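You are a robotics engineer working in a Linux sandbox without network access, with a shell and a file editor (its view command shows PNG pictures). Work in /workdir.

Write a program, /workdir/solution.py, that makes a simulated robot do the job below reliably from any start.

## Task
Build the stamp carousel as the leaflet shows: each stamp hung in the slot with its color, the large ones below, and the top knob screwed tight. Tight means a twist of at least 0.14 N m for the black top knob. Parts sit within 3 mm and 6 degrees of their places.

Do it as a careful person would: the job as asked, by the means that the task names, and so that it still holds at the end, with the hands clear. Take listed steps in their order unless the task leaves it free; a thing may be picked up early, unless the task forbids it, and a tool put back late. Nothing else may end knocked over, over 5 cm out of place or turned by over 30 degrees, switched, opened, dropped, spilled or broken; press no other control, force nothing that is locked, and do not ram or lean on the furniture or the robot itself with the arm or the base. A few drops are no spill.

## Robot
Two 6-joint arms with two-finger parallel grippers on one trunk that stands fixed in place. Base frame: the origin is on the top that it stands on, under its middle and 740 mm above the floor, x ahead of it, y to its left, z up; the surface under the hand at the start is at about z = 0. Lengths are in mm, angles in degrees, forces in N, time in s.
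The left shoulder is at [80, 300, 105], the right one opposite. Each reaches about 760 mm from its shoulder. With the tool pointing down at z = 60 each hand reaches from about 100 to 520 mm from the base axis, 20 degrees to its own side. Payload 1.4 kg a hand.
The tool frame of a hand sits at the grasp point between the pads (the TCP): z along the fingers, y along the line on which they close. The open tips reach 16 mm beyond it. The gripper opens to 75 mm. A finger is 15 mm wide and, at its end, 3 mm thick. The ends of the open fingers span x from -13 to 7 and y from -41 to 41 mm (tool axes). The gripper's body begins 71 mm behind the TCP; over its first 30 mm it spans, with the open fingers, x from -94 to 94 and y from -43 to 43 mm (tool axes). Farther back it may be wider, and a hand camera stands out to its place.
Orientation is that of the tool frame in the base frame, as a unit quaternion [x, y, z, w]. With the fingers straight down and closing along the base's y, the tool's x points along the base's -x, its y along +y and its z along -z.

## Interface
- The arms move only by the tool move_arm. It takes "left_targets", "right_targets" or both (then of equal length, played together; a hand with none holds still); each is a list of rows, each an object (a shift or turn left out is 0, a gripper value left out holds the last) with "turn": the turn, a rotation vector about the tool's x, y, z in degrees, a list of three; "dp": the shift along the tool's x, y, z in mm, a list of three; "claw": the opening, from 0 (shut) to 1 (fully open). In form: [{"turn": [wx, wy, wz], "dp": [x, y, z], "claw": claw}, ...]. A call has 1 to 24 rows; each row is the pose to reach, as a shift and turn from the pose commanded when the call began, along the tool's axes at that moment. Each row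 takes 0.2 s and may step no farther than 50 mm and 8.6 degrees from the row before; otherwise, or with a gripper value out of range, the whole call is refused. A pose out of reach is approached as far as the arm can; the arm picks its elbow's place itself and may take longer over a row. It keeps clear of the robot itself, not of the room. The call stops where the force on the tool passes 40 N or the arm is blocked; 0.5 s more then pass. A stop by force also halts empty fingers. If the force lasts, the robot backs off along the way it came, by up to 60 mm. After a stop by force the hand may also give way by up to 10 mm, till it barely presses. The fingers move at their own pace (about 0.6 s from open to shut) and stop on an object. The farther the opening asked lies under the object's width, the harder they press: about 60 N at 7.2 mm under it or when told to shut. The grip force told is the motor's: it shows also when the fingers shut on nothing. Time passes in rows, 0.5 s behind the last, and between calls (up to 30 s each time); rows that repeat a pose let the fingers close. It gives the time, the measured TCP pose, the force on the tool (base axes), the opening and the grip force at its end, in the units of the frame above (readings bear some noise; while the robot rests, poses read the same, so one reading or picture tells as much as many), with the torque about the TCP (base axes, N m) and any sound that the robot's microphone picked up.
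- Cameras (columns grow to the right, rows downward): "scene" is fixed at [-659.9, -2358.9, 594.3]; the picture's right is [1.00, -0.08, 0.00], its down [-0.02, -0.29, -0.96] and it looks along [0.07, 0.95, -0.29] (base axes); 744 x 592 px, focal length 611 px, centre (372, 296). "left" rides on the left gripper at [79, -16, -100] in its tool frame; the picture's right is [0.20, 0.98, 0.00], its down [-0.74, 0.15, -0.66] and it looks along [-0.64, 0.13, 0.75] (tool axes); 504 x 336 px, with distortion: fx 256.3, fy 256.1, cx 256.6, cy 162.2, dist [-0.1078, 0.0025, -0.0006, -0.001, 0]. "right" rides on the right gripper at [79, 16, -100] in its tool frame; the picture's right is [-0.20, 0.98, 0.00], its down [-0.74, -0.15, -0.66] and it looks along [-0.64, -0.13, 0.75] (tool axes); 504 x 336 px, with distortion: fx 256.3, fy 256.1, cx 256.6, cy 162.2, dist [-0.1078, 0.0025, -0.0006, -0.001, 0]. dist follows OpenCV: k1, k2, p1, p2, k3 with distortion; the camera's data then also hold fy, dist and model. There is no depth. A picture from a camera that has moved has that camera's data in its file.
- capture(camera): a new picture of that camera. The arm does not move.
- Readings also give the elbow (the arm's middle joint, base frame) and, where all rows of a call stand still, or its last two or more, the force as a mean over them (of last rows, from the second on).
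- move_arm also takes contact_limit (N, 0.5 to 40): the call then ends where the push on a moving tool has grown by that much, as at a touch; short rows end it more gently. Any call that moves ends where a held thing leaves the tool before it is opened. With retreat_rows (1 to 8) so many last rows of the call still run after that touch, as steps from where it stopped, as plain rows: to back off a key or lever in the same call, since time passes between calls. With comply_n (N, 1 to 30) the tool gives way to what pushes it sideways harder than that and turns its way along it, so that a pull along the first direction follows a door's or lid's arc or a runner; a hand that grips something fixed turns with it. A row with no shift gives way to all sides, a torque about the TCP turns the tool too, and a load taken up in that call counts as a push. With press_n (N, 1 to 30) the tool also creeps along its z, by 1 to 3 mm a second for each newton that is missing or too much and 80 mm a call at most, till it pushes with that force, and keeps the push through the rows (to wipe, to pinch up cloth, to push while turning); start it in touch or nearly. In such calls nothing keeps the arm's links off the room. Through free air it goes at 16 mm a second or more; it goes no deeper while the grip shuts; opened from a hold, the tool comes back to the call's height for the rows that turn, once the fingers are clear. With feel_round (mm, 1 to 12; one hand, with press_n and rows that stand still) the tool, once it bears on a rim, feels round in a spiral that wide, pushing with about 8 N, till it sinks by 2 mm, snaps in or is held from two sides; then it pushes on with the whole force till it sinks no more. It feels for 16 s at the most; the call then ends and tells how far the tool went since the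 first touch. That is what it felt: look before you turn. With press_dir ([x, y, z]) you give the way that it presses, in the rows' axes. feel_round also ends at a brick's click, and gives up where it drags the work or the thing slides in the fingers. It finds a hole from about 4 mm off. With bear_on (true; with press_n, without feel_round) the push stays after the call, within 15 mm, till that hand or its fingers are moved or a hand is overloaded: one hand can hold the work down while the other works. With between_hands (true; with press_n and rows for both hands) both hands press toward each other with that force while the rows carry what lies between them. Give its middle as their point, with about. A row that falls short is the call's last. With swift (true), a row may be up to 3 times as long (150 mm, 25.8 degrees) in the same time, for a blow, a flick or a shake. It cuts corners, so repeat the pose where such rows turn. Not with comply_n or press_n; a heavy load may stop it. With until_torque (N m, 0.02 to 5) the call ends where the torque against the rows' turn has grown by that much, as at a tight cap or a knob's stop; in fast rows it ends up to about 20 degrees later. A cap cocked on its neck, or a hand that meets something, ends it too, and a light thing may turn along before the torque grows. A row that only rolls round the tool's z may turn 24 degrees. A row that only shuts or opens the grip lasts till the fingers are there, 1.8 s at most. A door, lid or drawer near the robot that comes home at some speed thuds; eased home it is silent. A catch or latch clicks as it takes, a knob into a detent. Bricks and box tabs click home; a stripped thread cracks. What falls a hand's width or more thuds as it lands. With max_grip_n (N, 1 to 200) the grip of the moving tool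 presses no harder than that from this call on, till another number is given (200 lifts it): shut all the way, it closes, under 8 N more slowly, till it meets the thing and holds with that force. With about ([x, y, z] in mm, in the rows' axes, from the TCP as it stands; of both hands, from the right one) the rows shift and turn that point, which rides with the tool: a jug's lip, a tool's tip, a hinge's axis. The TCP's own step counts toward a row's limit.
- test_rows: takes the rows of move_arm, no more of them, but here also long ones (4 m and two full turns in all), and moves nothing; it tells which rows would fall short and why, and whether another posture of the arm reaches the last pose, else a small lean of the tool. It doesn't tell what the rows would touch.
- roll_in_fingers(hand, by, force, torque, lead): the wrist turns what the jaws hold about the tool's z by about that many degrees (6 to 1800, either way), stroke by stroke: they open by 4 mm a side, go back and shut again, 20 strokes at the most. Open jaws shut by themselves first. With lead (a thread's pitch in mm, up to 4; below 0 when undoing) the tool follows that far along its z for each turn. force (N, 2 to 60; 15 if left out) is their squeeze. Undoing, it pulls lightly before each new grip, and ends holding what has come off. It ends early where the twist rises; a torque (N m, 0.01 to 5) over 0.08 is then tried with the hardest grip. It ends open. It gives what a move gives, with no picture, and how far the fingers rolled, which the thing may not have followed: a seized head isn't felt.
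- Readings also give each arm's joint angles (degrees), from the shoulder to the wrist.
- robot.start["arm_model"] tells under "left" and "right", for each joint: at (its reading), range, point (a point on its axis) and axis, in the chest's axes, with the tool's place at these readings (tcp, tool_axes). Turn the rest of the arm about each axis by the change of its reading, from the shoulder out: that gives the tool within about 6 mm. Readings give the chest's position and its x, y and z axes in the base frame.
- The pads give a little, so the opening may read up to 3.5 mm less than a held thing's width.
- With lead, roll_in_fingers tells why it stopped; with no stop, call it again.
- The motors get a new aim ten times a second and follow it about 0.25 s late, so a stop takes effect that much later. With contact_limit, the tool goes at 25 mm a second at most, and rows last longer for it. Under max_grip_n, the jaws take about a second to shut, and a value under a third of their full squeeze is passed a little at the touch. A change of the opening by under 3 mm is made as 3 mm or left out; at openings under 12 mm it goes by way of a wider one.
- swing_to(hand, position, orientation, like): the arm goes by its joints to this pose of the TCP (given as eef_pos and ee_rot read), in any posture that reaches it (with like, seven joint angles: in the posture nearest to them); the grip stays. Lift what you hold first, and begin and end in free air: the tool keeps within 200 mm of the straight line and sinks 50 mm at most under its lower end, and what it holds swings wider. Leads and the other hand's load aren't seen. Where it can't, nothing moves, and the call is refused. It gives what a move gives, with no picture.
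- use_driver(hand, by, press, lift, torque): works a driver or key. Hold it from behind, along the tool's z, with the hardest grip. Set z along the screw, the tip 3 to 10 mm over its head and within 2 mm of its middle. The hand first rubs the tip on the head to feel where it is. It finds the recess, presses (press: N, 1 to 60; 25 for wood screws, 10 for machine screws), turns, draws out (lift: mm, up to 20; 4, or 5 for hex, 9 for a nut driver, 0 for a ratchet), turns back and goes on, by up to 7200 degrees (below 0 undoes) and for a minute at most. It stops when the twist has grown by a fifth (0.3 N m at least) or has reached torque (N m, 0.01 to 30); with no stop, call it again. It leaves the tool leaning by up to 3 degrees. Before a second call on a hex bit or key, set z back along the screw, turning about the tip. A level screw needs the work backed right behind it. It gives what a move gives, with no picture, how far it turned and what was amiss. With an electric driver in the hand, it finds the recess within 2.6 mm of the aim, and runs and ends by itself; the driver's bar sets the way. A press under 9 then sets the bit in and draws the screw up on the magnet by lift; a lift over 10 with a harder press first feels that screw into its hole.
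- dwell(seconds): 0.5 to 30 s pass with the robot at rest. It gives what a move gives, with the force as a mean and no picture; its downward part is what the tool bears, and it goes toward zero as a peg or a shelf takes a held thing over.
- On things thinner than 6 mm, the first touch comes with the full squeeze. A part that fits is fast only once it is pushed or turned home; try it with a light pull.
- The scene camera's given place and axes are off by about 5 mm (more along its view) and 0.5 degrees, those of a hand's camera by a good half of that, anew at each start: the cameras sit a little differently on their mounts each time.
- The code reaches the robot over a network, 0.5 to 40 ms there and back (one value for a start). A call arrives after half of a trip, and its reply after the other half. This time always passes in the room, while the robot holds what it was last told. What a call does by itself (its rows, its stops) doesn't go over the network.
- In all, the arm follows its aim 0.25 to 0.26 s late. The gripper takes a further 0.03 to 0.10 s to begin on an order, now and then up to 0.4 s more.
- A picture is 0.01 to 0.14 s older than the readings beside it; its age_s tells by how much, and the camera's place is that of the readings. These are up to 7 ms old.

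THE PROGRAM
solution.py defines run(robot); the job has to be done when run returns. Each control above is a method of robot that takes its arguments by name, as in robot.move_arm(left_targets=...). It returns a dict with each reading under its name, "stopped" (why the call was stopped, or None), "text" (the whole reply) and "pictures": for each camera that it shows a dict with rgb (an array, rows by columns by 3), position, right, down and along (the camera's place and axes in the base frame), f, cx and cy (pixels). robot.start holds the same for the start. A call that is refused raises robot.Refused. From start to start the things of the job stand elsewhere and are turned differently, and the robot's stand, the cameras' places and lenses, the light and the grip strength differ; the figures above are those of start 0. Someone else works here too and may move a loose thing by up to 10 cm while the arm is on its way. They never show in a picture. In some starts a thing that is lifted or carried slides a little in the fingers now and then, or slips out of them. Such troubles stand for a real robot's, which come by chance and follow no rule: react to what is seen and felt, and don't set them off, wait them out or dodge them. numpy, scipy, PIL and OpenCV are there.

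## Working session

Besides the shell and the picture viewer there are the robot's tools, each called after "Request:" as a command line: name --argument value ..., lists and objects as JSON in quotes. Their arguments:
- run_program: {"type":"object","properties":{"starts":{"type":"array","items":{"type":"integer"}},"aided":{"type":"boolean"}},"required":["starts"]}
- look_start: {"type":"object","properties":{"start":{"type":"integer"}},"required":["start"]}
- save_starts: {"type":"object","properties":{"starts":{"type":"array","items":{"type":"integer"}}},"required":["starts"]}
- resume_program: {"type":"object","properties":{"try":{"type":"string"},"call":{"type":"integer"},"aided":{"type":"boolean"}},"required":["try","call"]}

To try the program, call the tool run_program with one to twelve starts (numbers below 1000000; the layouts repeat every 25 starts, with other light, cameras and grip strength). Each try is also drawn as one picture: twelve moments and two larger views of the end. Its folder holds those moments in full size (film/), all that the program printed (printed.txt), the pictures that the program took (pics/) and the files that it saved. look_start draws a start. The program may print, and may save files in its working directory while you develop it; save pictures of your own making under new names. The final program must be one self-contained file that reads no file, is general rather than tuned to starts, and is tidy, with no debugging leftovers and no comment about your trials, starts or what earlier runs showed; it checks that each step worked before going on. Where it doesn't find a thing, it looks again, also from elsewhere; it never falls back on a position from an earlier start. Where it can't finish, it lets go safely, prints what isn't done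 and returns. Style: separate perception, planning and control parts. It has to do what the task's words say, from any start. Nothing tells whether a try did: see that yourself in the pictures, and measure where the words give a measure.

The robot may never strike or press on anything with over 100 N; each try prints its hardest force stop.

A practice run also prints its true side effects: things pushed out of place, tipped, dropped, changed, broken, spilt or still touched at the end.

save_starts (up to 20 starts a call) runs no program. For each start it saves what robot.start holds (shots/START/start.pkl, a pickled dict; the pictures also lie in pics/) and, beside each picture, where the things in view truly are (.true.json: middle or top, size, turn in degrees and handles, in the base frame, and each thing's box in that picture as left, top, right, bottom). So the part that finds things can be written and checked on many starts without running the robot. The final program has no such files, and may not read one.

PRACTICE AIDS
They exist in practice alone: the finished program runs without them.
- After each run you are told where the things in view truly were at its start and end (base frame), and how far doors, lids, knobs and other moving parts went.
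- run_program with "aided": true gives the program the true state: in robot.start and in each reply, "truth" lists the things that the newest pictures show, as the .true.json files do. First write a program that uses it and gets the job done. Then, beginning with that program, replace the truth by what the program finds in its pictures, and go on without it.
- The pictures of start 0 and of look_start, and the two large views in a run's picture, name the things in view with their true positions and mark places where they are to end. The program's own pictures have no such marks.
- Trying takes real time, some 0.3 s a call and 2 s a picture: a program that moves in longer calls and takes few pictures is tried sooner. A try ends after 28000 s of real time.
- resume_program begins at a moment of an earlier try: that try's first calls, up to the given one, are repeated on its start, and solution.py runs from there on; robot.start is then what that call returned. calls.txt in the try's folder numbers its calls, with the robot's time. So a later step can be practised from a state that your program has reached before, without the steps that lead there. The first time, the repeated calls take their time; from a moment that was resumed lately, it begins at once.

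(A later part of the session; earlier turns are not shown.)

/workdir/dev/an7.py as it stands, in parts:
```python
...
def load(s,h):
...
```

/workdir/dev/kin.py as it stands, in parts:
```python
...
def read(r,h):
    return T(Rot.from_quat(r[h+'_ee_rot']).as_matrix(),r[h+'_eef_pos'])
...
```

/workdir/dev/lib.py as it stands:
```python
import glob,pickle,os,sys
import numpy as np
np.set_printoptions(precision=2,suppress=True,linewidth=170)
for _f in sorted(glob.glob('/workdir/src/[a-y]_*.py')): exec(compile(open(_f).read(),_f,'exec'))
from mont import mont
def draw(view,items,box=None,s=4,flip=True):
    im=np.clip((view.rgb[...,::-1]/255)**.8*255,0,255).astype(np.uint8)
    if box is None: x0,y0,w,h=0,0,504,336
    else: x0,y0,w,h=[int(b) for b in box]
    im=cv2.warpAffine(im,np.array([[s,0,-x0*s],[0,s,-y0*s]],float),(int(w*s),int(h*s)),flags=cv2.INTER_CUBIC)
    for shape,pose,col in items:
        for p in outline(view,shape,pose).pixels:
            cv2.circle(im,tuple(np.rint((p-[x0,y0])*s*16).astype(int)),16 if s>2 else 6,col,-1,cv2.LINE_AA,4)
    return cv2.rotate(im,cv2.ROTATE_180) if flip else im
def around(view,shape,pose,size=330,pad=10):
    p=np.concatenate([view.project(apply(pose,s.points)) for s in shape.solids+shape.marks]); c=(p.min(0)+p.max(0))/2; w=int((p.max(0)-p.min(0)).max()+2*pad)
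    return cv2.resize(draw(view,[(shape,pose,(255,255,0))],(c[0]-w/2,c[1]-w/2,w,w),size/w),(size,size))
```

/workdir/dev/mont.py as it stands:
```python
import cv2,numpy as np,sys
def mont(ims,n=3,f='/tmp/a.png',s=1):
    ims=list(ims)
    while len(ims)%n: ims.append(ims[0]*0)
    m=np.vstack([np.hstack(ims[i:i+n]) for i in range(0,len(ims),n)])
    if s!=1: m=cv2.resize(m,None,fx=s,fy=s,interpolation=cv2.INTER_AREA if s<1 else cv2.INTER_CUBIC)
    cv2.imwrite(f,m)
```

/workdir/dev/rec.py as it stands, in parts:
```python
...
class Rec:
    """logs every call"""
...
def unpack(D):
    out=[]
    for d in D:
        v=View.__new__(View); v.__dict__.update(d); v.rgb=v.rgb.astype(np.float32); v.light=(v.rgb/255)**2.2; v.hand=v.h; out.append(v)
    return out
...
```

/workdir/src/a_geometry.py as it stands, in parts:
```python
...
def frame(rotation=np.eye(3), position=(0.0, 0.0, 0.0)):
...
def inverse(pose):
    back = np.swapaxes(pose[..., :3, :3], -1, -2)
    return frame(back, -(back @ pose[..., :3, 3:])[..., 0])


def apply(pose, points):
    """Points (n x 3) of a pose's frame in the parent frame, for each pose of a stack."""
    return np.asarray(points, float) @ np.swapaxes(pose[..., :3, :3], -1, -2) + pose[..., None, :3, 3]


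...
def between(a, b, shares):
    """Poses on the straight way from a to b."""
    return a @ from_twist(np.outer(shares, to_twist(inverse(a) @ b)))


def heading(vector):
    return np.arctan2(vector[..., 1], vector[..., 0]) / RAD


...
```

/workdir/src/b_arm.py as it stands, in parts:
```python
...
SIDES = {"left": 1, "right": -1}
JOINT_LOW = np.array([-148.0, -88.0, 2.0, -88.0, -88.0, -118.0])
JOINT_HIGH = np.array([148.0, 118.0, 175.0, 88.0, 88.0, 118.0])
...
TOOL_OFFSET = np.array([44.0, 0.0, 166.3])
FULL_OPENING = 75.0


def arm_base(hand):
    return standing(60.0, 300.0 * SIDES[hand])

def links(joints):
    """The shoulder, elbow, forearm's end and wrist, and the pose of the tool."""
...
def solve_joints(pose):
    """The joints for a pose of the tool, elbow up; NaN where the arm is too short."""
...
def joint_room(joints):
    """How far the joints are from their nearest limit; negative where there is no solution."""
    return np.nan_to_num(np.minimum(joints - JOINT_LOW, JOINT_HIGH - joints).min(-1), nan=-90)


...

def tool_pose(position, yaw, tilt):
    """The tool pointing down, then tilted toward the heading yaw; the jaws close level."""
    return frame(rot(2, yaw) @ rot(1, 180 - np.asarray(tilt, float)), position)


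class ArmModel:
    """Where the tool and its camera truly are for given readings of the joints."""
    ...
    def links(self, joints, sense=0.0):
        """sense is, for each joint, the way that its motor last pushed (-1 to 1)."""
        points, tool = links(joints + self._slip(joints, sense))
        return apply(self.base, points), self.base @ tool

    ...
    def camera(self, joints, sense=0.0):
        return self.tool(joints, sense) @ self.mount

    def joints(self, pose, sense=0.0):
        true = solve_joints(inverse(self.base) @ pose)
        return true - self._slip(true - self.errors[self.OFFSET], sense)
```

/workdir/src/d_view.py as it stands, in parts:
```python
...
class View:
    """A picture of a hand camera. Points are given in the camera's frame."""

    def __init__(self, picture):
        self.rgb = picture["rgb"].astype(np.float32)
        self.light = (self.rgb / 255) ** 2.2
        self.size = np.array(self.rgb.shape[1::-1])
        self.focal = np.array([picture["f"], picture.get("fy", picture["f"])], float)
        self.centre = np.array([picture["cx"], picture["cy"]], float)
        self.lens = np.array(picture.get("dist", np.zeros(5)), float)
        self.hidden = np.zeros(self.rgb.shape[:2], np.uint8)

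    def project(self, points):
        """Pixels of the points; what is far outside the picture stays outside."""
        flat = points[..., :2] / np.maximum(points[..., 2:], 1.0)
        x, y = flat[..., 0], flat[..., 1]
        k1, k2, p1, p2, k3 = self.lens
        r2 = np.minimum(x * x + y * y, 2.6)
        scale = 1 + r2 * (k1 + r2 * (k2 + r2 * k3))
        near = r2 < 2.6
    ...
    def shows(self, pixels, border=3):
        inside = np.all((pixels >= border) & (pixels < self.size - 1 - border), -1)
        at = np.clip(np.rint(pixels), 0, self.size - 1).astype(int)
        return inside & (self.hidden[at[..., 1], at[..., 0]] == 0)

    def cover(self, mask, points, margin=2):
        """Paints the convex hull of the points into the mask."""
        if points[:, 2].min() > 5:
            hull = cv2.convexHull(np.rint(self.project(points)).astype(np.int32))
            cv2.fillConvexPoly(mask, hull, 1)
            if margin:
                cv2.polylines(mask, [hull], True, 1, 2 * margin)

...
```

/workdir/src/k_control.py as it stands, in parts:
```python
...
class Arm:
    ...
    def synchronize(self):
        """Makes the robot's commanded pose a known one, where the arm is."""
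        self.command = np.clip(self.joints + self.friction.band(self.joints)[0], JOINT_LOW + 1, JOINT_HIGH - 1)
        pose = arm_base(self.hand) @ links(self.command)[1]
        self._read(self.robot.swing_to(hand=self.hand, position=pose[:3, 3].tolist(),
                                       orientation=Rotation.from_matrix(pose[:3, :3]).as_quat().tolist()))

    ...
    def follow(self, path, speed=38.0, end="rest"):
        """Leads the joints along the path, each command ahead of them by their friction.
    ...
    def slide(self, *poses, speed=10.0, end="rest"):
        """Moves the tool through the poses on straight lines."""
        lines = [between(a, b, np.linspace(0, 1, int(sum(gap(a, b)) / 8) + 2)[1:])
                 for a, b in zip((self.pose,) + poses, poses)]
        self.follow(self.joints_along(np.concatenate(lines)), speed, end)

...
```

```bash
cd /workdir; cut -c1-330 runs/017_start6/printed.txt | sed "s/'name': //g; s/'size': \[[^]]*\], //g" | head -60; cat > dev/t14.py <<'EOF'
from rec import *
V=unpack(pickle.load(open('/workdir/runs/017_start6/log.pkl','rb'))['V']); print(len(V))
ims=[draw(v,[],s=1.3) for v in V[-11:][::2]]
cv2.imwrite('/tmp/a.png',np.vstack([np.hstack(ims[:3]),np.hstack(ims[3:6])]))
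EOF
cd dev; python t14.py
```

```text
{'left': array([275.,  57., 169.]), 'right': array([ 331., -282.,  172.])}
 wheel [335.5 -17.4  84.7] 11.6 0.2 0.95 286
red turn 47.86670164455498 seen [ 0.61 -0.34 -0.12] -0.07318691547126832 0.8032786885245902
 width 21.8 [ 0.35  0.05 -0.08  0.15]
 inhand 0.88 173 [ 0.93  0.15  0.62  0.17 -0.24 -0.07]
 inhand 0.89 174 [-0.07  0.12  0.11  0.06  0.04 -0.22]
 inhand 0.91 173 [-0.41  0.36  0.29 -0.02  0.46 -0.2 ]
 wheel [335.7 -16.4  83.5] 12.1 0.4 0.94 168
 in [67.64  0.45  8.87] [ 0.4 -0.2  0.3 -0.2  0.2 -0. ]
 inhand 0.73 173 [ 0.59 -0.55 -0.03 -0.67 -0.71  0.17]
 wheel [337.  -17.   84.1] 12.3 0.5 0.88 213
 slot off 0.22073814585530727
 wheel [337.9 -17.1  84.2] -30.7 0.2 0.9 197
 slot off 2.1663316812550306 [67.82  0.4   4.8 ]
 down [68.72  0.82 -0.42] [ 0.2 -0.1  0.1 -0.2  0.1  0. ]
 inhand 0.78 172 [-0.01  0.19  0.28 -0.24 -0.09  0.78]
 wheel [337.9 -16.4  83.8] -31.0 0.2 0.75 240
 hung r 66.67407613260292 -40.596686535740275 ang -0.5278851315031545 yaw -0.709342090551246 lean 1.3773914922820667 0.8068181818181818 {'large red stamp', 'centre': [318.0, 57.0, 75.0], 'yaw': 14.0, 'tilt': 0, 'foot_top_z': [43.0, 107.0]} {'large stamp wheel', 'centre': [336.0, -10.0,
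blue turn 30.12797880518673 seen [ 1.36 -1.13  0.9 ] -0.41634580754205786 0.8864864864864865
 width 21.6 [-0.28  0.2  -0.34  0.23]
 inhand 0.9 171 [ 0.09  1.2   0.91 -0.15  0.08  1.54]
 inhand 0.87 173 [ 0.06  0.31  0.34 -0.08 -0.12 -0.11]
 inhand 0.87 175 [-0.14  0.6   0.45  0.3   0.22  0.43]
 wheel [336.2 -16.5  83.5] -31.2 0.0 0.83 146
 in [67.92 -0.95  6.87] [-0.1 -0.2 -0.1  0.1  0.1 -0.2]
 inhand 0.59 169 [ 0.78 -2.5  -0.14 -2.68 -0.78  1.93]
 wheel [337.2 -16.7  83.9] -30.9 0.8 0.83 198
 slot off 0.2508269683570745
 wheel [337.1 -16.5  84.2] -74.8 0.3 0.86 192
 slot off 1.30641933641229 [68.34  0.55  5.3 ]
 down [68.65  1.6   1.78] [-0.  -0.1  0.5 -0.7 -0.1  0.2]
 inhand 0.63 169 [-0.07 -0.67  0.02 -0.89 -0.05 -1.99]
 wheel [337.1 -16.4  84.1] -75.0 0.3 0.77 237
 hung r 65.69851097641661 -40.72440788651885 ang -0.5224895976542712 yaw -2.069178030051205 lean 2.297979373344324 0.6994219653179191 {'large blue stamp', 'centre': [316.0, 57.0, 75.0], 'yaw': 13.0, 'tilt': 0, 'foot_top_z': [43.0, 107.0]} {'large stamp wheel', 'centre': [335.0, -9.0, 9
purple turn -60.8934714047808 seen [ 1.6   0.43 -0.55] 0.20018619711200358 0.8895027624309392
 width 21.6 [1.   1.65 0.24 0.23]
 inhand 0.94 174 [ 2.28 -0.24  1.53 -0.18 -0.07 -0.75]
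 inhand 0.93 174 [-0.    0.05  0.01  0.09  0.04 -0.1 ]
 inhand 0.86 173 [ 0.02 -0.12 -0.19  0.17 -0.23  0.34]
 wheel [335.4 -15.9  83.6] -75.0 0.4 0.81 197
 in [67.98 -0.3   8.13] [-0.  -0.2  0.1 -0.1  0.  -0.1]
 inhand 0.64 171 [-0.65 -1.96 -0.12 -1.91  0.34 -0.42]
 wheel [337.1 -16.5  83.8] -75.4 0.3 0.78 210
 slot off -0.393288604124308
 wheel [337.1 -16.4  84.4] -119.7 1.4 0.7 197
 slot off 0.2600771078957109 [68.04  0.53  4.95]
 down [67.83  1.52  1.2 ] [-0.   0.   0.2 -0.3 -0.1  0.3]
 inhand 0.64 172 [ 0.06 -0.1   0.02 -0.24  0.23  0.63]
 wheel [336.8 -17.2  84.7] -119.6 2.3 0.76 253
 hung r 67.27305019741416 -41.349170479787446 ang 0.9321871922659 yaw 1.0480577326728735 lean 1.8465748012909005 0.8012048192771084 {'large purple stamp', 'centre': [315.0, 57.0, 73.0], 'yaw': 19.0, 'tilt': 2, 'foot_top_z': [41.0, 106.0]} {'large stamp wheel', 'centre': [335.0, -10.0, 
green turn -68.04757756448836 seen [ 1.3  -0.37  1.37] -0.2129394100683104 0.8858695652173914
 width 21.6 [ 0.75 -0.65 -1.24  0.38]
 inhand 0.66 163 [ 2.4   2.1   0.46  2.83 -1.45 -0.03]
 inhand 0.63 165 [ 0.12  0.17 -0.05  0.22 -0.17 -0.29]
 inhand 0.64 163 [-0.06 -0.15  0.31  0.35 -0.31 -0.2 ]
 wheel [335.5 -16.6  84.1] -119.6 1.8 0.71 197
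 in [69.46  0.12  7.34] [ 0.1 -0.1 -0.2  0.  -0.   0.2]
 inhand 0.6 163 [-0.45 -0.12  0.19  0.03  0.32  0.03]
 wheel [336.9 -17.2  84.4] -120.0 2.0 0.73 198
 slot off -0.3942561559001092
41
```

View /tmp/a.png

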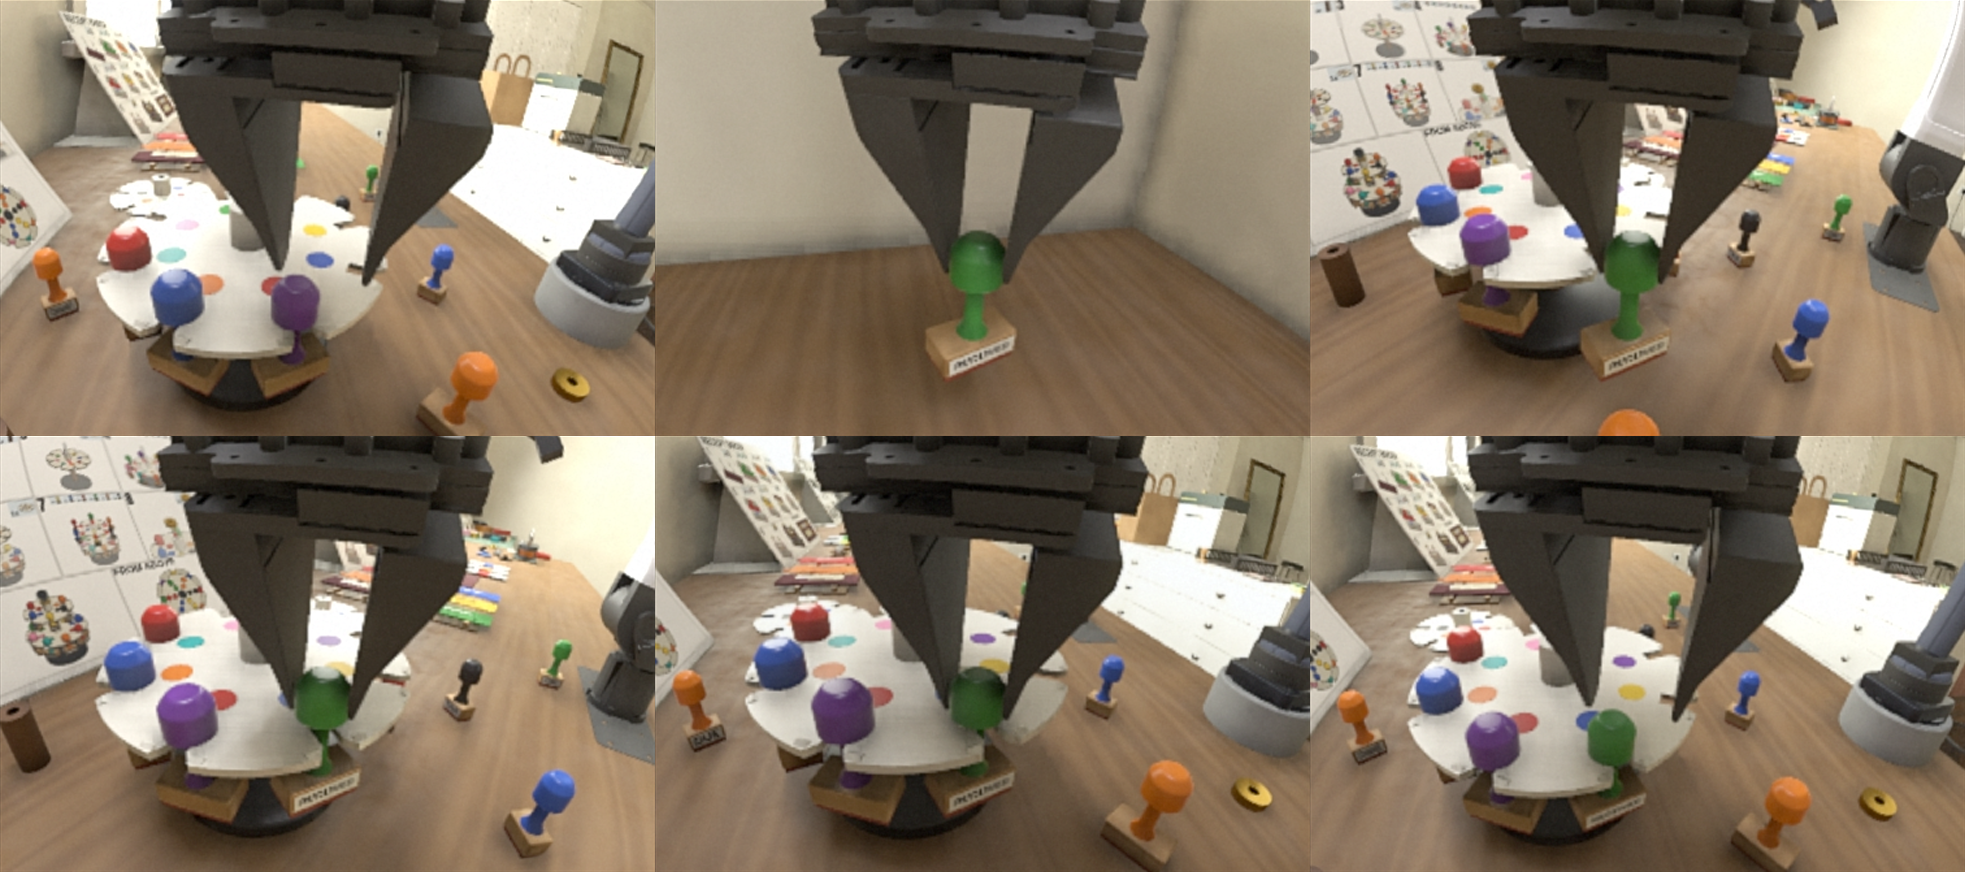

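```bash
cd /workdir; python - <<'EOF'
import json,glob,pickle,numpy as np
for s in range(25):
    T={}
    for f in glob.glob(f'shots/{s}/pics/*.true.json'):
        d=json.load(open(f)); d=d if isinstance(d,list) else d.get('things',d)
        for t in d: T[t['name']]=t
    st=pickle.load(open(f'shots/{s}/start.pkl','rb'))
    kit={n:t for n,t in T.items() if any(k in n for k in('stamp','sleeve','collar','knob','foot'))}
    P=np.array([t['centre'] for t in kit.values()])
    print(s,len(kit),'x',P[:,0].min(),P[:,0].max(),'y',P[:,1].min(),P[:,1].max(),'L',np.round(st['left_eef_pos']),'R',np.round(st['right_eef_pos']),[(n[:12],t['centre'][:2]) for n,t in T.items() if 'stamp' not in n and 'sleeve' not in n or 'wheel' in n])
EOF
```

```text
0 16 x 84.0 469.0 y -497.0 272.0 L [400. 293. 115.] R [ 398. -294.  123.] [('large stamp ', [438.0, 73.0]), ('small stamp ', [419.0, -390.0])]
1 15 x 106.0 491.0 y -112.0 571.0 L [400. 293. 115.] R [ 399. -292.  122.] [('large stamp ', [395.0, 345.0]), ('small stamp ', [402.0, -100.0]), ('brass collar', [460.0, 148.0]), ('black top kn', [129.0, 67.0]), ('binder front', [465.0, -296.0])]
2 16 x 175.0 476.0 y -523.0 257.0 L [399. 293. 116.] R [ 401. -292.  122.] [('large stamp ', [418.0, 87.0]), ('small stamp ', [450.0, -395.0])]
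3 16 x 105.0 462.0 y -177.0 565.0 L [395. 291. 121.] R [ 401. -292.  122.] [('large stamp ', [424.0, 380.0]), ('small stamp ', [415.0, -24.0])]
4 16 x 140.0 481.0 y -424.0 310.0 L [398. 292. 116.] R [ 399. -293.  123.] [('large stamp ', [421.0, 36.0]), ('small stamp ', [402.0, -424.0]), ('brass collar', [481.0, -100.0])]
5 16 x 85.0 473.0 y -278.0 273.0 L [401. 292. 114.] R [ 399. -292.  122.] [('large stamp ', [433.0, 225.0]), ('small stamp ', [419.0, -278.0]), ('brass collar', [473.0, -118.0])]
6 16 x 140.0 486.0 y -298.0 412.0 L [396. 292. 119.] R [ 400. -294.  122.] [('large stamp ', [454.0, 260.0]), ('small stamp ', [454.0, -294.0])]
7 16 x 67.0 513.0 y 140.0 865.0 L [182. 625. 111.] R [ 398. -294.  123.] [('large stamp ', [407.0, 865.0]), ('small stamp ', [328.0, 275.0])]
8 16 x 54.0 516.0 y -83.0 692.0 L [399. 294. 115.] R [ 399. -293.  122.] [('large stamp ', [400.0, 468.0]), ('small stamp ', [516.0, -58.0])]
9 16 x 52.0 505.0 y -220.0 539.0 L [399. 293. 130.] R [ 400. -292.  125.] [('large stamp ', [411.0, 439.0]), ('small stamp ', [429.0, -57.0])]
10 16 x 59.0 465.0 y -202.0 565.0 L [398. 293. 109.] R [ 399. -292.  126.] [('large stamp ', [435.0, 431.0]), ('small stamp ', [398.0, -55.0])]
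11 16 x 65.0 504.0 y -456.0 264.0 L [398. 292. 116.] R [ 399. -293.  123.] [('large stamp ', [421.0, 55.0]), ('small stamp ', [422.0, -456.0])]
12 16 x 97.0 500.0 y -149.0 563.0 L [400. 292. 117.] R [ 400. -294.  123.] [('large stamp ', [356.0, 382.0]), ('small stamp ', [414.0, -107.0])]
13 16 x 56.0 503.0 y -244.0 494.0 L [399. 292. 115.] R [ 401. -293.  122.] [('large stamp ', [451.0, 404.0]), ('small stamp ', [405.0, -244.0])]
14 16 x 121.0 518.0 y -319.0 506.0 L [398. 292. 114.] R [ 401. -292.  122.] [('large stamp ', [391.0, 299.0]), ('small stamp ', [394.0, -192.0])]
15 15 x 90.0 484.0 y -134.0 570.0 L [400. 292. 116.] R [ 400. -293.  122.] [('large stamp ', [424.0, 383.0]), ('small stamp ', [448.0, -123.0]), ('binder front', [465.0, -296.0])]
16 16 x 122.0 518.0 y -193.0 480.0 L [398. 291. 116.] R [ 399. -293.  122.] [('large stamp ', [409.0, 291.0]), ('small stamp ', [418.0, -193.0])]
17 16 x 120.0 492.0 y -422.0 356.0 L [399. 293. 114.] R [ 399. -294.  122.] [('large stamp ', [384.0, 153.0]), ('small stamp ', [424.0, -313.0])]
18 16 x 139.0 494.0 y -277.0 469.0 L [398. 293. 115.] R [ 400. -293.  122.] [('large stamp ', [446.0, 266.0]), ('small stamp ', [420.0, -254.0])]
19 15 x 132.0 461.0 y -345.0 285.0 L [398. 292. 122.] R [ 398. -293.  127.] [('large stamp ', [447.0, 285.0]), ('small stamp ', [412.0, -345.0]), ('binder front', [465.0, -496.0])]
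20 16 x 150.0 493.0 y -245.0 479.0 L [398. 292. 108.] R [ 399. -292.  125.] [('large stamp ', [421.0, 227.0]), ('small stamp ', [445.0, -218.0])]
21 16 x 67.0 515.0 y -464.0 247.0 L [398. 292. 115.] R [ 400. -293.  122.] [('large stamp ', [450.0, 75.0]), ('small stamp ', [515.0, -464.0])]
22 16 x 24.0 501.0 y -8.0 644.0 L [187. 629. 117.] R [ 401. -293.  122.] [('large stamp ', [450.0, 475.0]), ('small stamp ', [363.0, -8.0])]
23 16 x 61.0 476.0 y -272.0 422.0 L [399. 292. 117.] R [ 400. -292.  124.] [('large stamp ', [457.0, 261.0]), ('small stamp ', [447.0, -251.0]), ('black top kn', [211.0, 86.0])]
24 16 x 104.0 470.0 y 64.0 778.0 L [400. 292. 111.] R [ 399. -293.  122.] [('large stamp ', [394.0, 557.0]), ('small stamp ', [433.0, 64.0])]
```

```bash
cd /workdir; python - <<'EOF'
import re
p='src/b_arm.py'; s=open(p).read()
s=s.replace('''FULL_OPENING = 75.0
''','''FULL_OPENING = 75.0
# A finger, layer by layer in the tool's frame: z, its least x and its thickness.
FINGER = np.array([(-61, -58, 26), (-45, -58, 21.5), (-12, -29, 7.5), (1.5, -17, 5.2), (16, -3, 2.7)])
FINGER_EDGE = 7.5
''')
s=s.replace('''def tool_pose(position''','''def finger_hulls(opening):
    corners = np.array([corner for z, back, thick in FINGER for corner in
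                        ((back, 0, z), (back, 3, z), (FINGER_EDGE, 0, z), (FINGER_EDGE, thick, z))])
    return [(corners + [0, opening / 2, 0]) * [1, side, 1] for side in (-1, 1)]


def tool_pose(position''')
open(p,'w').write(s)
p='src/d_view.py'; s=open(p).read()
s=s.replace('''    """A picture of a hand camera. Points are given in the camera's frame."""

    def __init__(self, picture):
        self.rgb''','''    """A picture of a hand camera and how its arm stood. Points are given in the camera's frame."""

    def __init__(self, picture, model, joints, sense, opening):
        self.model, self.joints, self.sense = model, joints, sense
        self.rgb''')
s=s.replace('''        self.hidden = np.zeros(self.rgb.shape[:2], np.uint8)
''','''        self.hidden = np.zeros(self.rgb.shape[:2], np.uint8)
        for hull in finger_hulls(opening) + [box((-94, FINGER_EDGE), (-50, 50), (-61, -72))]:
            self.cover(self.hidden, apply(inverse(model.mount), hull))
        self.hidden[int(0.76 * self.size[1]):, int(0.12 * self.size[0]):int(0.88 * self.size[0])] = 1

    @property
    def pose(self):
        return self.model.camera(self.joints, self.sense)
''')
open(p,'w').write(s)
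EOF
cat > src/g_space.py <<'EOF'


# ======================================================================================
# Planning: free space, routes and places to look from
# ======================================================================================

def column(points):
    """The upright cylinder (x, y, radius, bottom, top) around the points."""
    centre = (points.min(0) + points.max(0)) / 2
    return np.r_[centre[:2], np.linalg.norm(points[:, :2] - centre[:2], axis=1).max(),
                 points[:, 2].min(), points[:, 2].max()]


def balls(points, radius):
    return np.concatenate([points, np.full(points.shape[:-1] + (1,), float(radius))], -1)


def hand_balls(hand, opening):
    """The fingers, gripper and camera as balls (x, y, z, radius) in the tool's frame."""
    pieces = [balls(box(np.linspace(-83, -3, 6), np.linspace(-40, 40, 6), [-73]), 12),
              balls(box((-69, -44, -19), (-26, 0, 26), [-102]), 27),
              balls(np.array([[22, 0, -116], [42, -5, -116], [62, -10, -116]]) * [1, SIDES[hand], 1], 14),
              balls(np.array([[87, -17 * SIDES[hand], -110]]), 27)]
    for z in (14.5, 9, 2, -7, -18, -31, -45, -54):
        back, radius = np.interp(z, FINGER[:, 0], FINGER[:, 1]), np.interp(z, FINGER[:, 0], FINGER[:, 2]) / 2
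        x = np.linspace(back + radius, FINGER_EDGE - radius, int((FINGER_EDGE - back) / (6 + radius)) + 1)
        pieces.append(balls(box(x, np.array([-1, 1]) * (opening / 2 + radius), [z]), radius))
    return np.concatenate(pieces)


def arm_balls(points):
    """Balls along the arm from the middle of the upper arm to the wrist."""
    shares = np.array([[3, 3, 0, 0], [1.5, 4.5, 0, 0], [0, 6, 0, 0], [0, 5, 1, 0], [0, 4, 2, 0], [0, 3, 3, 0],
                       [0, 2, 4, 0], [0, 1, 5, 0], [0, 0, 6, 0], [0, 0, 3, 3], [0, 0, 0, 6]]) / 6
    return balls(shares @ points, 46)


class Space:
    """What an arm has to keep clear of: upright columns, the floor and the bounds of the work."""

    ROBOT = np.array([[60, 300, 58, 0, 150], [60, -300, 58, 0, 150], [-50, 0, 65, 0, 800]], float)
    FRONT, FRONT_SLOPE, FAR = 565.0, 0.25, 40.0

    def __init__(self, model, columns, sides, floor=0.0):
        self.model, self.sides, self.floor = model, sides, floor
        self.columns = np.vstack([self.ROBOT, *columns])

    def around(self, spheres):
        """The clearance of each set of balls in a stack, up to FAR."""
        x, y, z, radius = np.moveaxis(spheres.astype(np.float32), -1, 0)
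        free = np.minimum(np.minimum(y - self.sides[0], self.sides[1] - y), self.FRONT + self.FRONT_SLOPE * z - x)
        free = np.minimum((free - radius).min(-1), self.FAR)
        low, high = spheres[..., :3] - spheres[..., 3:], spheres[..., :3] + spheres[..., 3:]
        low, high = low.min(-2) - self.FAR, high.max(-2) + self.FAR
        for cx, cy, size, bottom, top in self.columns.astype(np.float32):
            near = np.all((low < (cx + size, cy + size, top)) & (high > (cx - size, cy - size, bottom)), -1)
            if near.any():
                beside = np.hypot(x[near] - cx, y[near] - cy) - size
                beyond = np.maximum(bottom - z[near], z[near] - top)
                distance = np.hypot(np.maximum(beside, 0), np.maximum(beyond, 0))
                distance += np.minimum(np.maximum(beside, beyond), 0) - radius[near]
                free[near] = np.minimum(free[near], distance.min(-1))
        return free

    def clearance(self, joints, opening, load=None):
        """For each setting of the joints, the room around the arm and the points that it carries."""
        free = np.full(len(joints), -99.0)
        valid = joint_room(joints) > 1
        if valid.any():
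            points, tools = self.model.links(joints[valid])
            local = hand_balls(self.model.hand, opening)
            hand = np.concatenate([apply(tools, local[:, :3]), np.broadcast_to(local[:, 3:], (len(tools), len(local), 1))], -1)
            rooms = [self.around(hand), self.around(arm_balls(points)), (hand[..., 2] - hand[..., 3]).min(-1) - self.floor]
            if load is not None:
                carried = apply(tools, load)
                rooms += [self.around(balls(carried, 0)), carried[..., 2].min(-1) - self.floor]
            free[valid] = np.min(rooms, 0)
        return free


def joint_line(start, goal, step=15.0):
    count = int(np.sum(abs(goal - start) * [7, 7, 6, 4, 4, 2.5]) / step / 1.5) + 2
    return np.linspace(start, goal, count)


def find_route(space, start, goal, opening, load=None, margin=22.0):
    """A clear path of the joints: straight, or over one or two settings in between."""
    ends = space.clearance(np.array([start, goal]), opening, load)
    places = links(np.array([start, goal]))[1][:, :3, 3]

    def is_clear(a, b):
        line = joint_line(a, b)
        away = np.linalg.norm(links(line)[1][:, None, :3, 3] - places, axis=2)
        return np.all(space.clearance(line, opening, load) >= np.minimum(margin, (ends - 1.5 + 0.2 * away).min(1)))

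    def cost(a, b):
        return np.linalg.norm((a - b) * [1, 1, 1, 0.7, 0.7, 0.4], axis=-1)

    def joined(*stops):
        return np.concatenate([joint_line(a, b)[1:] for a, b in zip(stops, stops[1:])])

    if is_clear(start, goal):
        return joined(start, goal)
    chance = np.random.default_rng(0)
    stops = np.linspace(start, goal, 5)[chance.integers(0, 5, 400)]
    stops += chance.normal([0, -0.8, -0.5, 0, 0, 0], [0.7, 0.7, 0.7, 0.6, 0.3, 0.3], (400, 6)) * chance.uniform(4, 35, (400, 1))
    stops = np.clip(stops, JOINT_LOW + 4, JOINT_HIGH - 4)
    stops = stops[space.clearance(stops, opening, load) > margin]
    leaving, arriving = [], []
    for stop in stops[np.argsort(cost(start, stops) + cost(stops, goal))][:90]:
        leaves, arrives = is_clear(start, stop), is_clear(stop, goal)
        if leaves and arrives:
            return joined(start, stop, goal)
        leaving += [stop] * bool(leaves)
        arriving += [stop] * bool(arrives)
    pairs = sorted(itertools.product(leaving, arriving),
                   key=lambda pair: cost(start, pair[0]) + cost(*pair) + cost(pair[1], goal))
    return next((joined(start, *pair, goal) for pair in pairs[:60] if is_clear(*pair)), None)


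def lookouts():
    """Settings of the joints that hold the hand above the tallest thing of the kit."""
    raised = solve_joints(np.array([tool_pose((reach, 0, 265), 0, tilt)
                                    for reach, tilt in ((230, 29), (310, 29), (390, 33), (470, 47))]))
    turns = [(swivel, 0, 0, 0, sway, roll) for swivel in range(-90, 91, 15) for sway in (-25, 0, 25)
             for roll in (-110, -60, 0, 60, 110)]
    return (raised[:, None] + np.array(turns)).reshape(-1, 6)


def sight_quality(view, cameras, points):
    """How well (0 to 1) each camera pose shows each point, with the lens and mask of this view."""
    local = apply(inverse(cameras), points)
    distance = np.linalg.norm(local, axis=-1)
    steep = (cameras[:, None, 2, 3] - points[:, 2]) / distance
    shown = view.shows(view.project(local), border=22) & (local[..., 2] > 20)
    return shown * np.minimum(1, (420 / distance) ** 2) * np.clip(steep / 0.6, 0, 1)


def choose_lookouts(space, view, points, need, most):
    """Lookouts that together show each point as often as is needed, and the need that is left."""
    settings = lookouts()
    settings = settings[space.clearance(settings, FULL_OPENING) > 22]
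    quality = sight_quality(view, space.model.camera(settings), points)
    chosen = []
    while len(chosen) < most and len(settings):
        gains = np.minimum(quality, need).sum(1)
        best = gains.argmax()
        if gains[best] < 0.015 * len(points):
            break
        chosen.append(settings[best])
        need = np.maximum(need - quality[best], 0)
        quality[abs(settings - settings[best]).max(1) < 28] = 0
    return sorted(chosen, key=lambda joints: (joints[5], joints[0] * np.cos(joints[5]))), need
EOF
cat > dev/t15.py <<'EOF'
from lib import *
import time
st=pickle.load(open('/workdir/shots/0/start.pkl','rb'))
pts=box(np.arange(40,541,25),np.arange(-560,900,25),[20]); pts=pts[(np.hypot(pts[:,0]-60,abs(pts[:,1])-300)>75)]
print(solve_joints(np.array([tool_pose((reach, 0, 265), 0, tilt) for reach, tilt in ((230, 29), (310, 29), (390, 33), (470, 47))])))
import matplotlib; matplotlib.use('agg')
EOF
cd dev; python t15.py 2>&1 | tail; cat > t15.py <<'EOF'
from lib import *
import time
st=pickle.load(open('/workdir/shots/0/start.pkl','rb'))
pts=box(np.arange(40,541,25),np.arange(-560,900,25),[20])
ims=[]
for h in SIDES:
    m=ArmModel(h); v=View(st['pictures'][h],m,np.zeros(6),0,75); t=time.time()
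    sp=Space(m,[],(-600,400),215)
    reach=np.hypot(pts[:,0]-60,pts[:,1]-300*SIDES[h]); mine=(reach<600)&(reach>75)
    ch,need=choose_lookouts(sp,v,pts[mine],np.full(mine.sum(),2.),9); print(np.array(ch).round(0),time.time()-t,need.mean())
    q=sight_quality(v,m.camera(np.array(ch)),pts).sum(0).reshape(21,-1)
    ims.append(cv2.resize(np.clip(q[::-1,::-1]*80,0,255).astype(np.uint8),None,fx=10,fy=10,interpolation=0))
    t=time.time(); print([len(find_route(sp,a,b,75)) for a,b in zip(ch,ch[1:])],time.time()-t)
    im=st['pictures'][h]['rgb'].copy(); im[v.hidden>0]//=2; im[v.hidden>0,0]+=100; ims.append(cv2.resize(im[::-1,::-1,::-1],(590,393)))
ims=[cv2.applyColorMap(i,cv2.COLORMAP_JET) if i.ndim==2 else i for i in ims]
cv2.imwrite('/tmp/a.png',np.hstack([np.vstack(ims[:2]),np.vstack(ims[2:])]))
EOF
python t15.py
```

```text
[[  0.   -17.24  87.46  80.78  -0.     0.  ]
 [  0.    -1.22  74.6   77.62  -0.     0.  ]
 [  0.    12.86  60.38  73.76  -0.     0.  ]
 [  0.    16.24  63.52  53.24  -0.     0.  ]]
Traceback (most recent call last):
  File "/workdir/dev/t15.py", line 6, in <module>
    import matplotlib; matplotlib.use('agg')
    ^^^^^^^^^^^^^^^^^
ModuleNotFoundError: No module named 'matplotlib'
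[[ -15.  -17.   87.   81.   25. -110.]
 [ -15.  -17.   87.   81.  -25. -110.]
 [ -60.   -1.   75.   78.    0. -110.]
 [   0.  -17.   87.   81.    0.  -60.]
 [ -30.  -17.   87.   81.    0.  -60.]
 [ -75.   -1.   75.   78.    0.    0.]
 [   0.  -17.   87.   81.    0.    0.]
 [ -30.  -17.   87.   81.    0.  110.]
 [ -75.   -1.   75.   78.  -25.  110.]] 0.06773185729980469 0.5322186779693423
[9, 28, 34, 10, 30, 33, 25, 28] 0.028115034103393555
[[  15.  -17.   87.   81.    0. -110.]
 [ -30.  -17.   87.   81.    0. -110.]
 [  60.  -17.   87.   81.  -25.   60.]
 [ -30.  -17.   87.   81.    0.   60.]
 [ -75.  -17.   87.   81.  -25.   60.]
 [  75.   16.   64.   53.    0.  110.]
 [  45.  -17.   87.   81.    0.  110.]
 [  45.   13.   60.   74.  -25.  110.]
 [ -30.  -17.   87.   81.  -25.  110.]] 0.07436680793762207 0.13042898269917935
[15, 52, 33, 19, 79, 32, 23, 42] 0.02144336700439453
```

View /tmp/a.png

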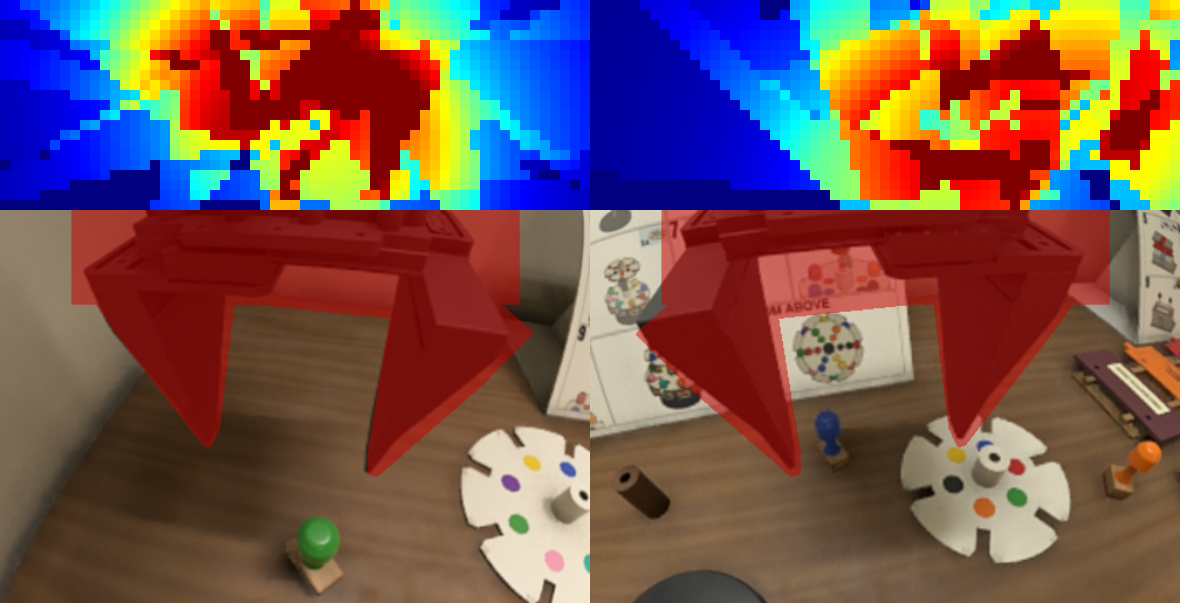

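```bash
cd /workdir; python - <<'EOF'
p='src/d_view.py'; s=open(p).read()
s=s.replace('''        for hull in finger_hulls(opening) + [box((-94, FINGER_EDGE), (-50, 50), (-61, -72))]:
            self.cover(self.hidden, apply(inverse(model.mount), hull))
        self.hidden[int(0.76 * self.size[1]):, int(0.12 * self.size[0]):int(0.88 * self.size[0])] = 1
''','''        for hull in finger_hulls(opening):
            self.cover(self.hidden, apply(inverse(model.mount), hull), 4)
        self.hidden[int(0.78 * self.size[1]):, int(0.12 * self.size[0]):int(0.88 * self.size[0])] = 1
''')
open(p,'w').write(s)
p='src/b_arm.py'; s=open(p).read()
s=s.replace("[(-61, -58, 26), (-45,","[(-64, -56, 26), (-45,")
open(p,'w').write(s)
EOF
cat > solution.py <<'EOF'
import sys
sys.path.insert(0,'/workdir/dev')
from rec import *
def run(robot):
    R=Rec(robot); M=Map(); A={h:Arm(R,h,M.models[h]) for h in SIDES}; D=[]
    def keep(a,p,stage): D.append(dict(hand=a.hand,picture=p,joints=a.joints,sense=a.sense,opening=a.opening,stage=stage)); return View(p,a.model,a.joints,a.sense,a.opening)
    def cols(a):
        pts,T=a.model.links(a.joints); b=np.vstack([arm_balls(pts),balls(apply(T,[[-44,0,-90],[-10,0,-20],[87,0,-110]]),60)])
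        return np.c_[b[:,:2],b[:,3],b[:,2]-b[:,3],b[:,2]+b[:,3]]
    try:
        V={h:keep(a,R.start['pictures'][h],0) for h,a in A.items()}
        ys=[a.pose[1,3] for a in A.values()]; sides=(min(ys)-110,max(ys)+110)
        for h,a in A.items():
            a.synchronize(); p=a.pose[:3,3]; a.slide(tool_pose([*p[:2],265],heading(p-a.model.base[:3,3]),33),speed=25)
        pts=box(np.arange(20,541,26),np.arange(-600,1000,26),[20]); need=np.full(len(pts),2.5)
        need[np.hypot(pts[:,0]-60,abs(pts[:,1])-300)<70]=0
        for stage in (1,2):
            if stage==2:
                ys+=[t['centre'][1] for n,t in R.truth.items() if any(k in n for k in('stamp','sleeve','collar','knob','foot'))]; sides=(min(ys)-120,max(ys)+120); need[(pts[:,1]<sides[0])|(pts[:,1]>sides[1])]=0
            for h,a in A.items():
                o=A['left' if h=='right' else 'right']; sp=Space(a.model,[cols(o)],sides,215)
                mine=(pts[:,1]*SIDES[h]>-60)
                ch,need[mine]=choose_lookouts(sp,V[h],pts[mine],need[mine],8 if stage==1 else 5)
                home=np.r_[0,-17,87,81,0,0.]
                for q in ch+[home]:
                    r=find_route(sp,a.joints,q,75)
                    if r is None: print('no route',q); continue
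                    try: a.follow(r)
                    except Stopped as e: print(e,q); continue
                    if q is not home: keep(a,R.capture(camera=h)['pictures'][h],stage)
        print(len(D),'views',len(R.truth))
    finally: pickle.dump((D,R.truth),open('survey.pkl','wb'))
EOF
```

```text
(no output)
```

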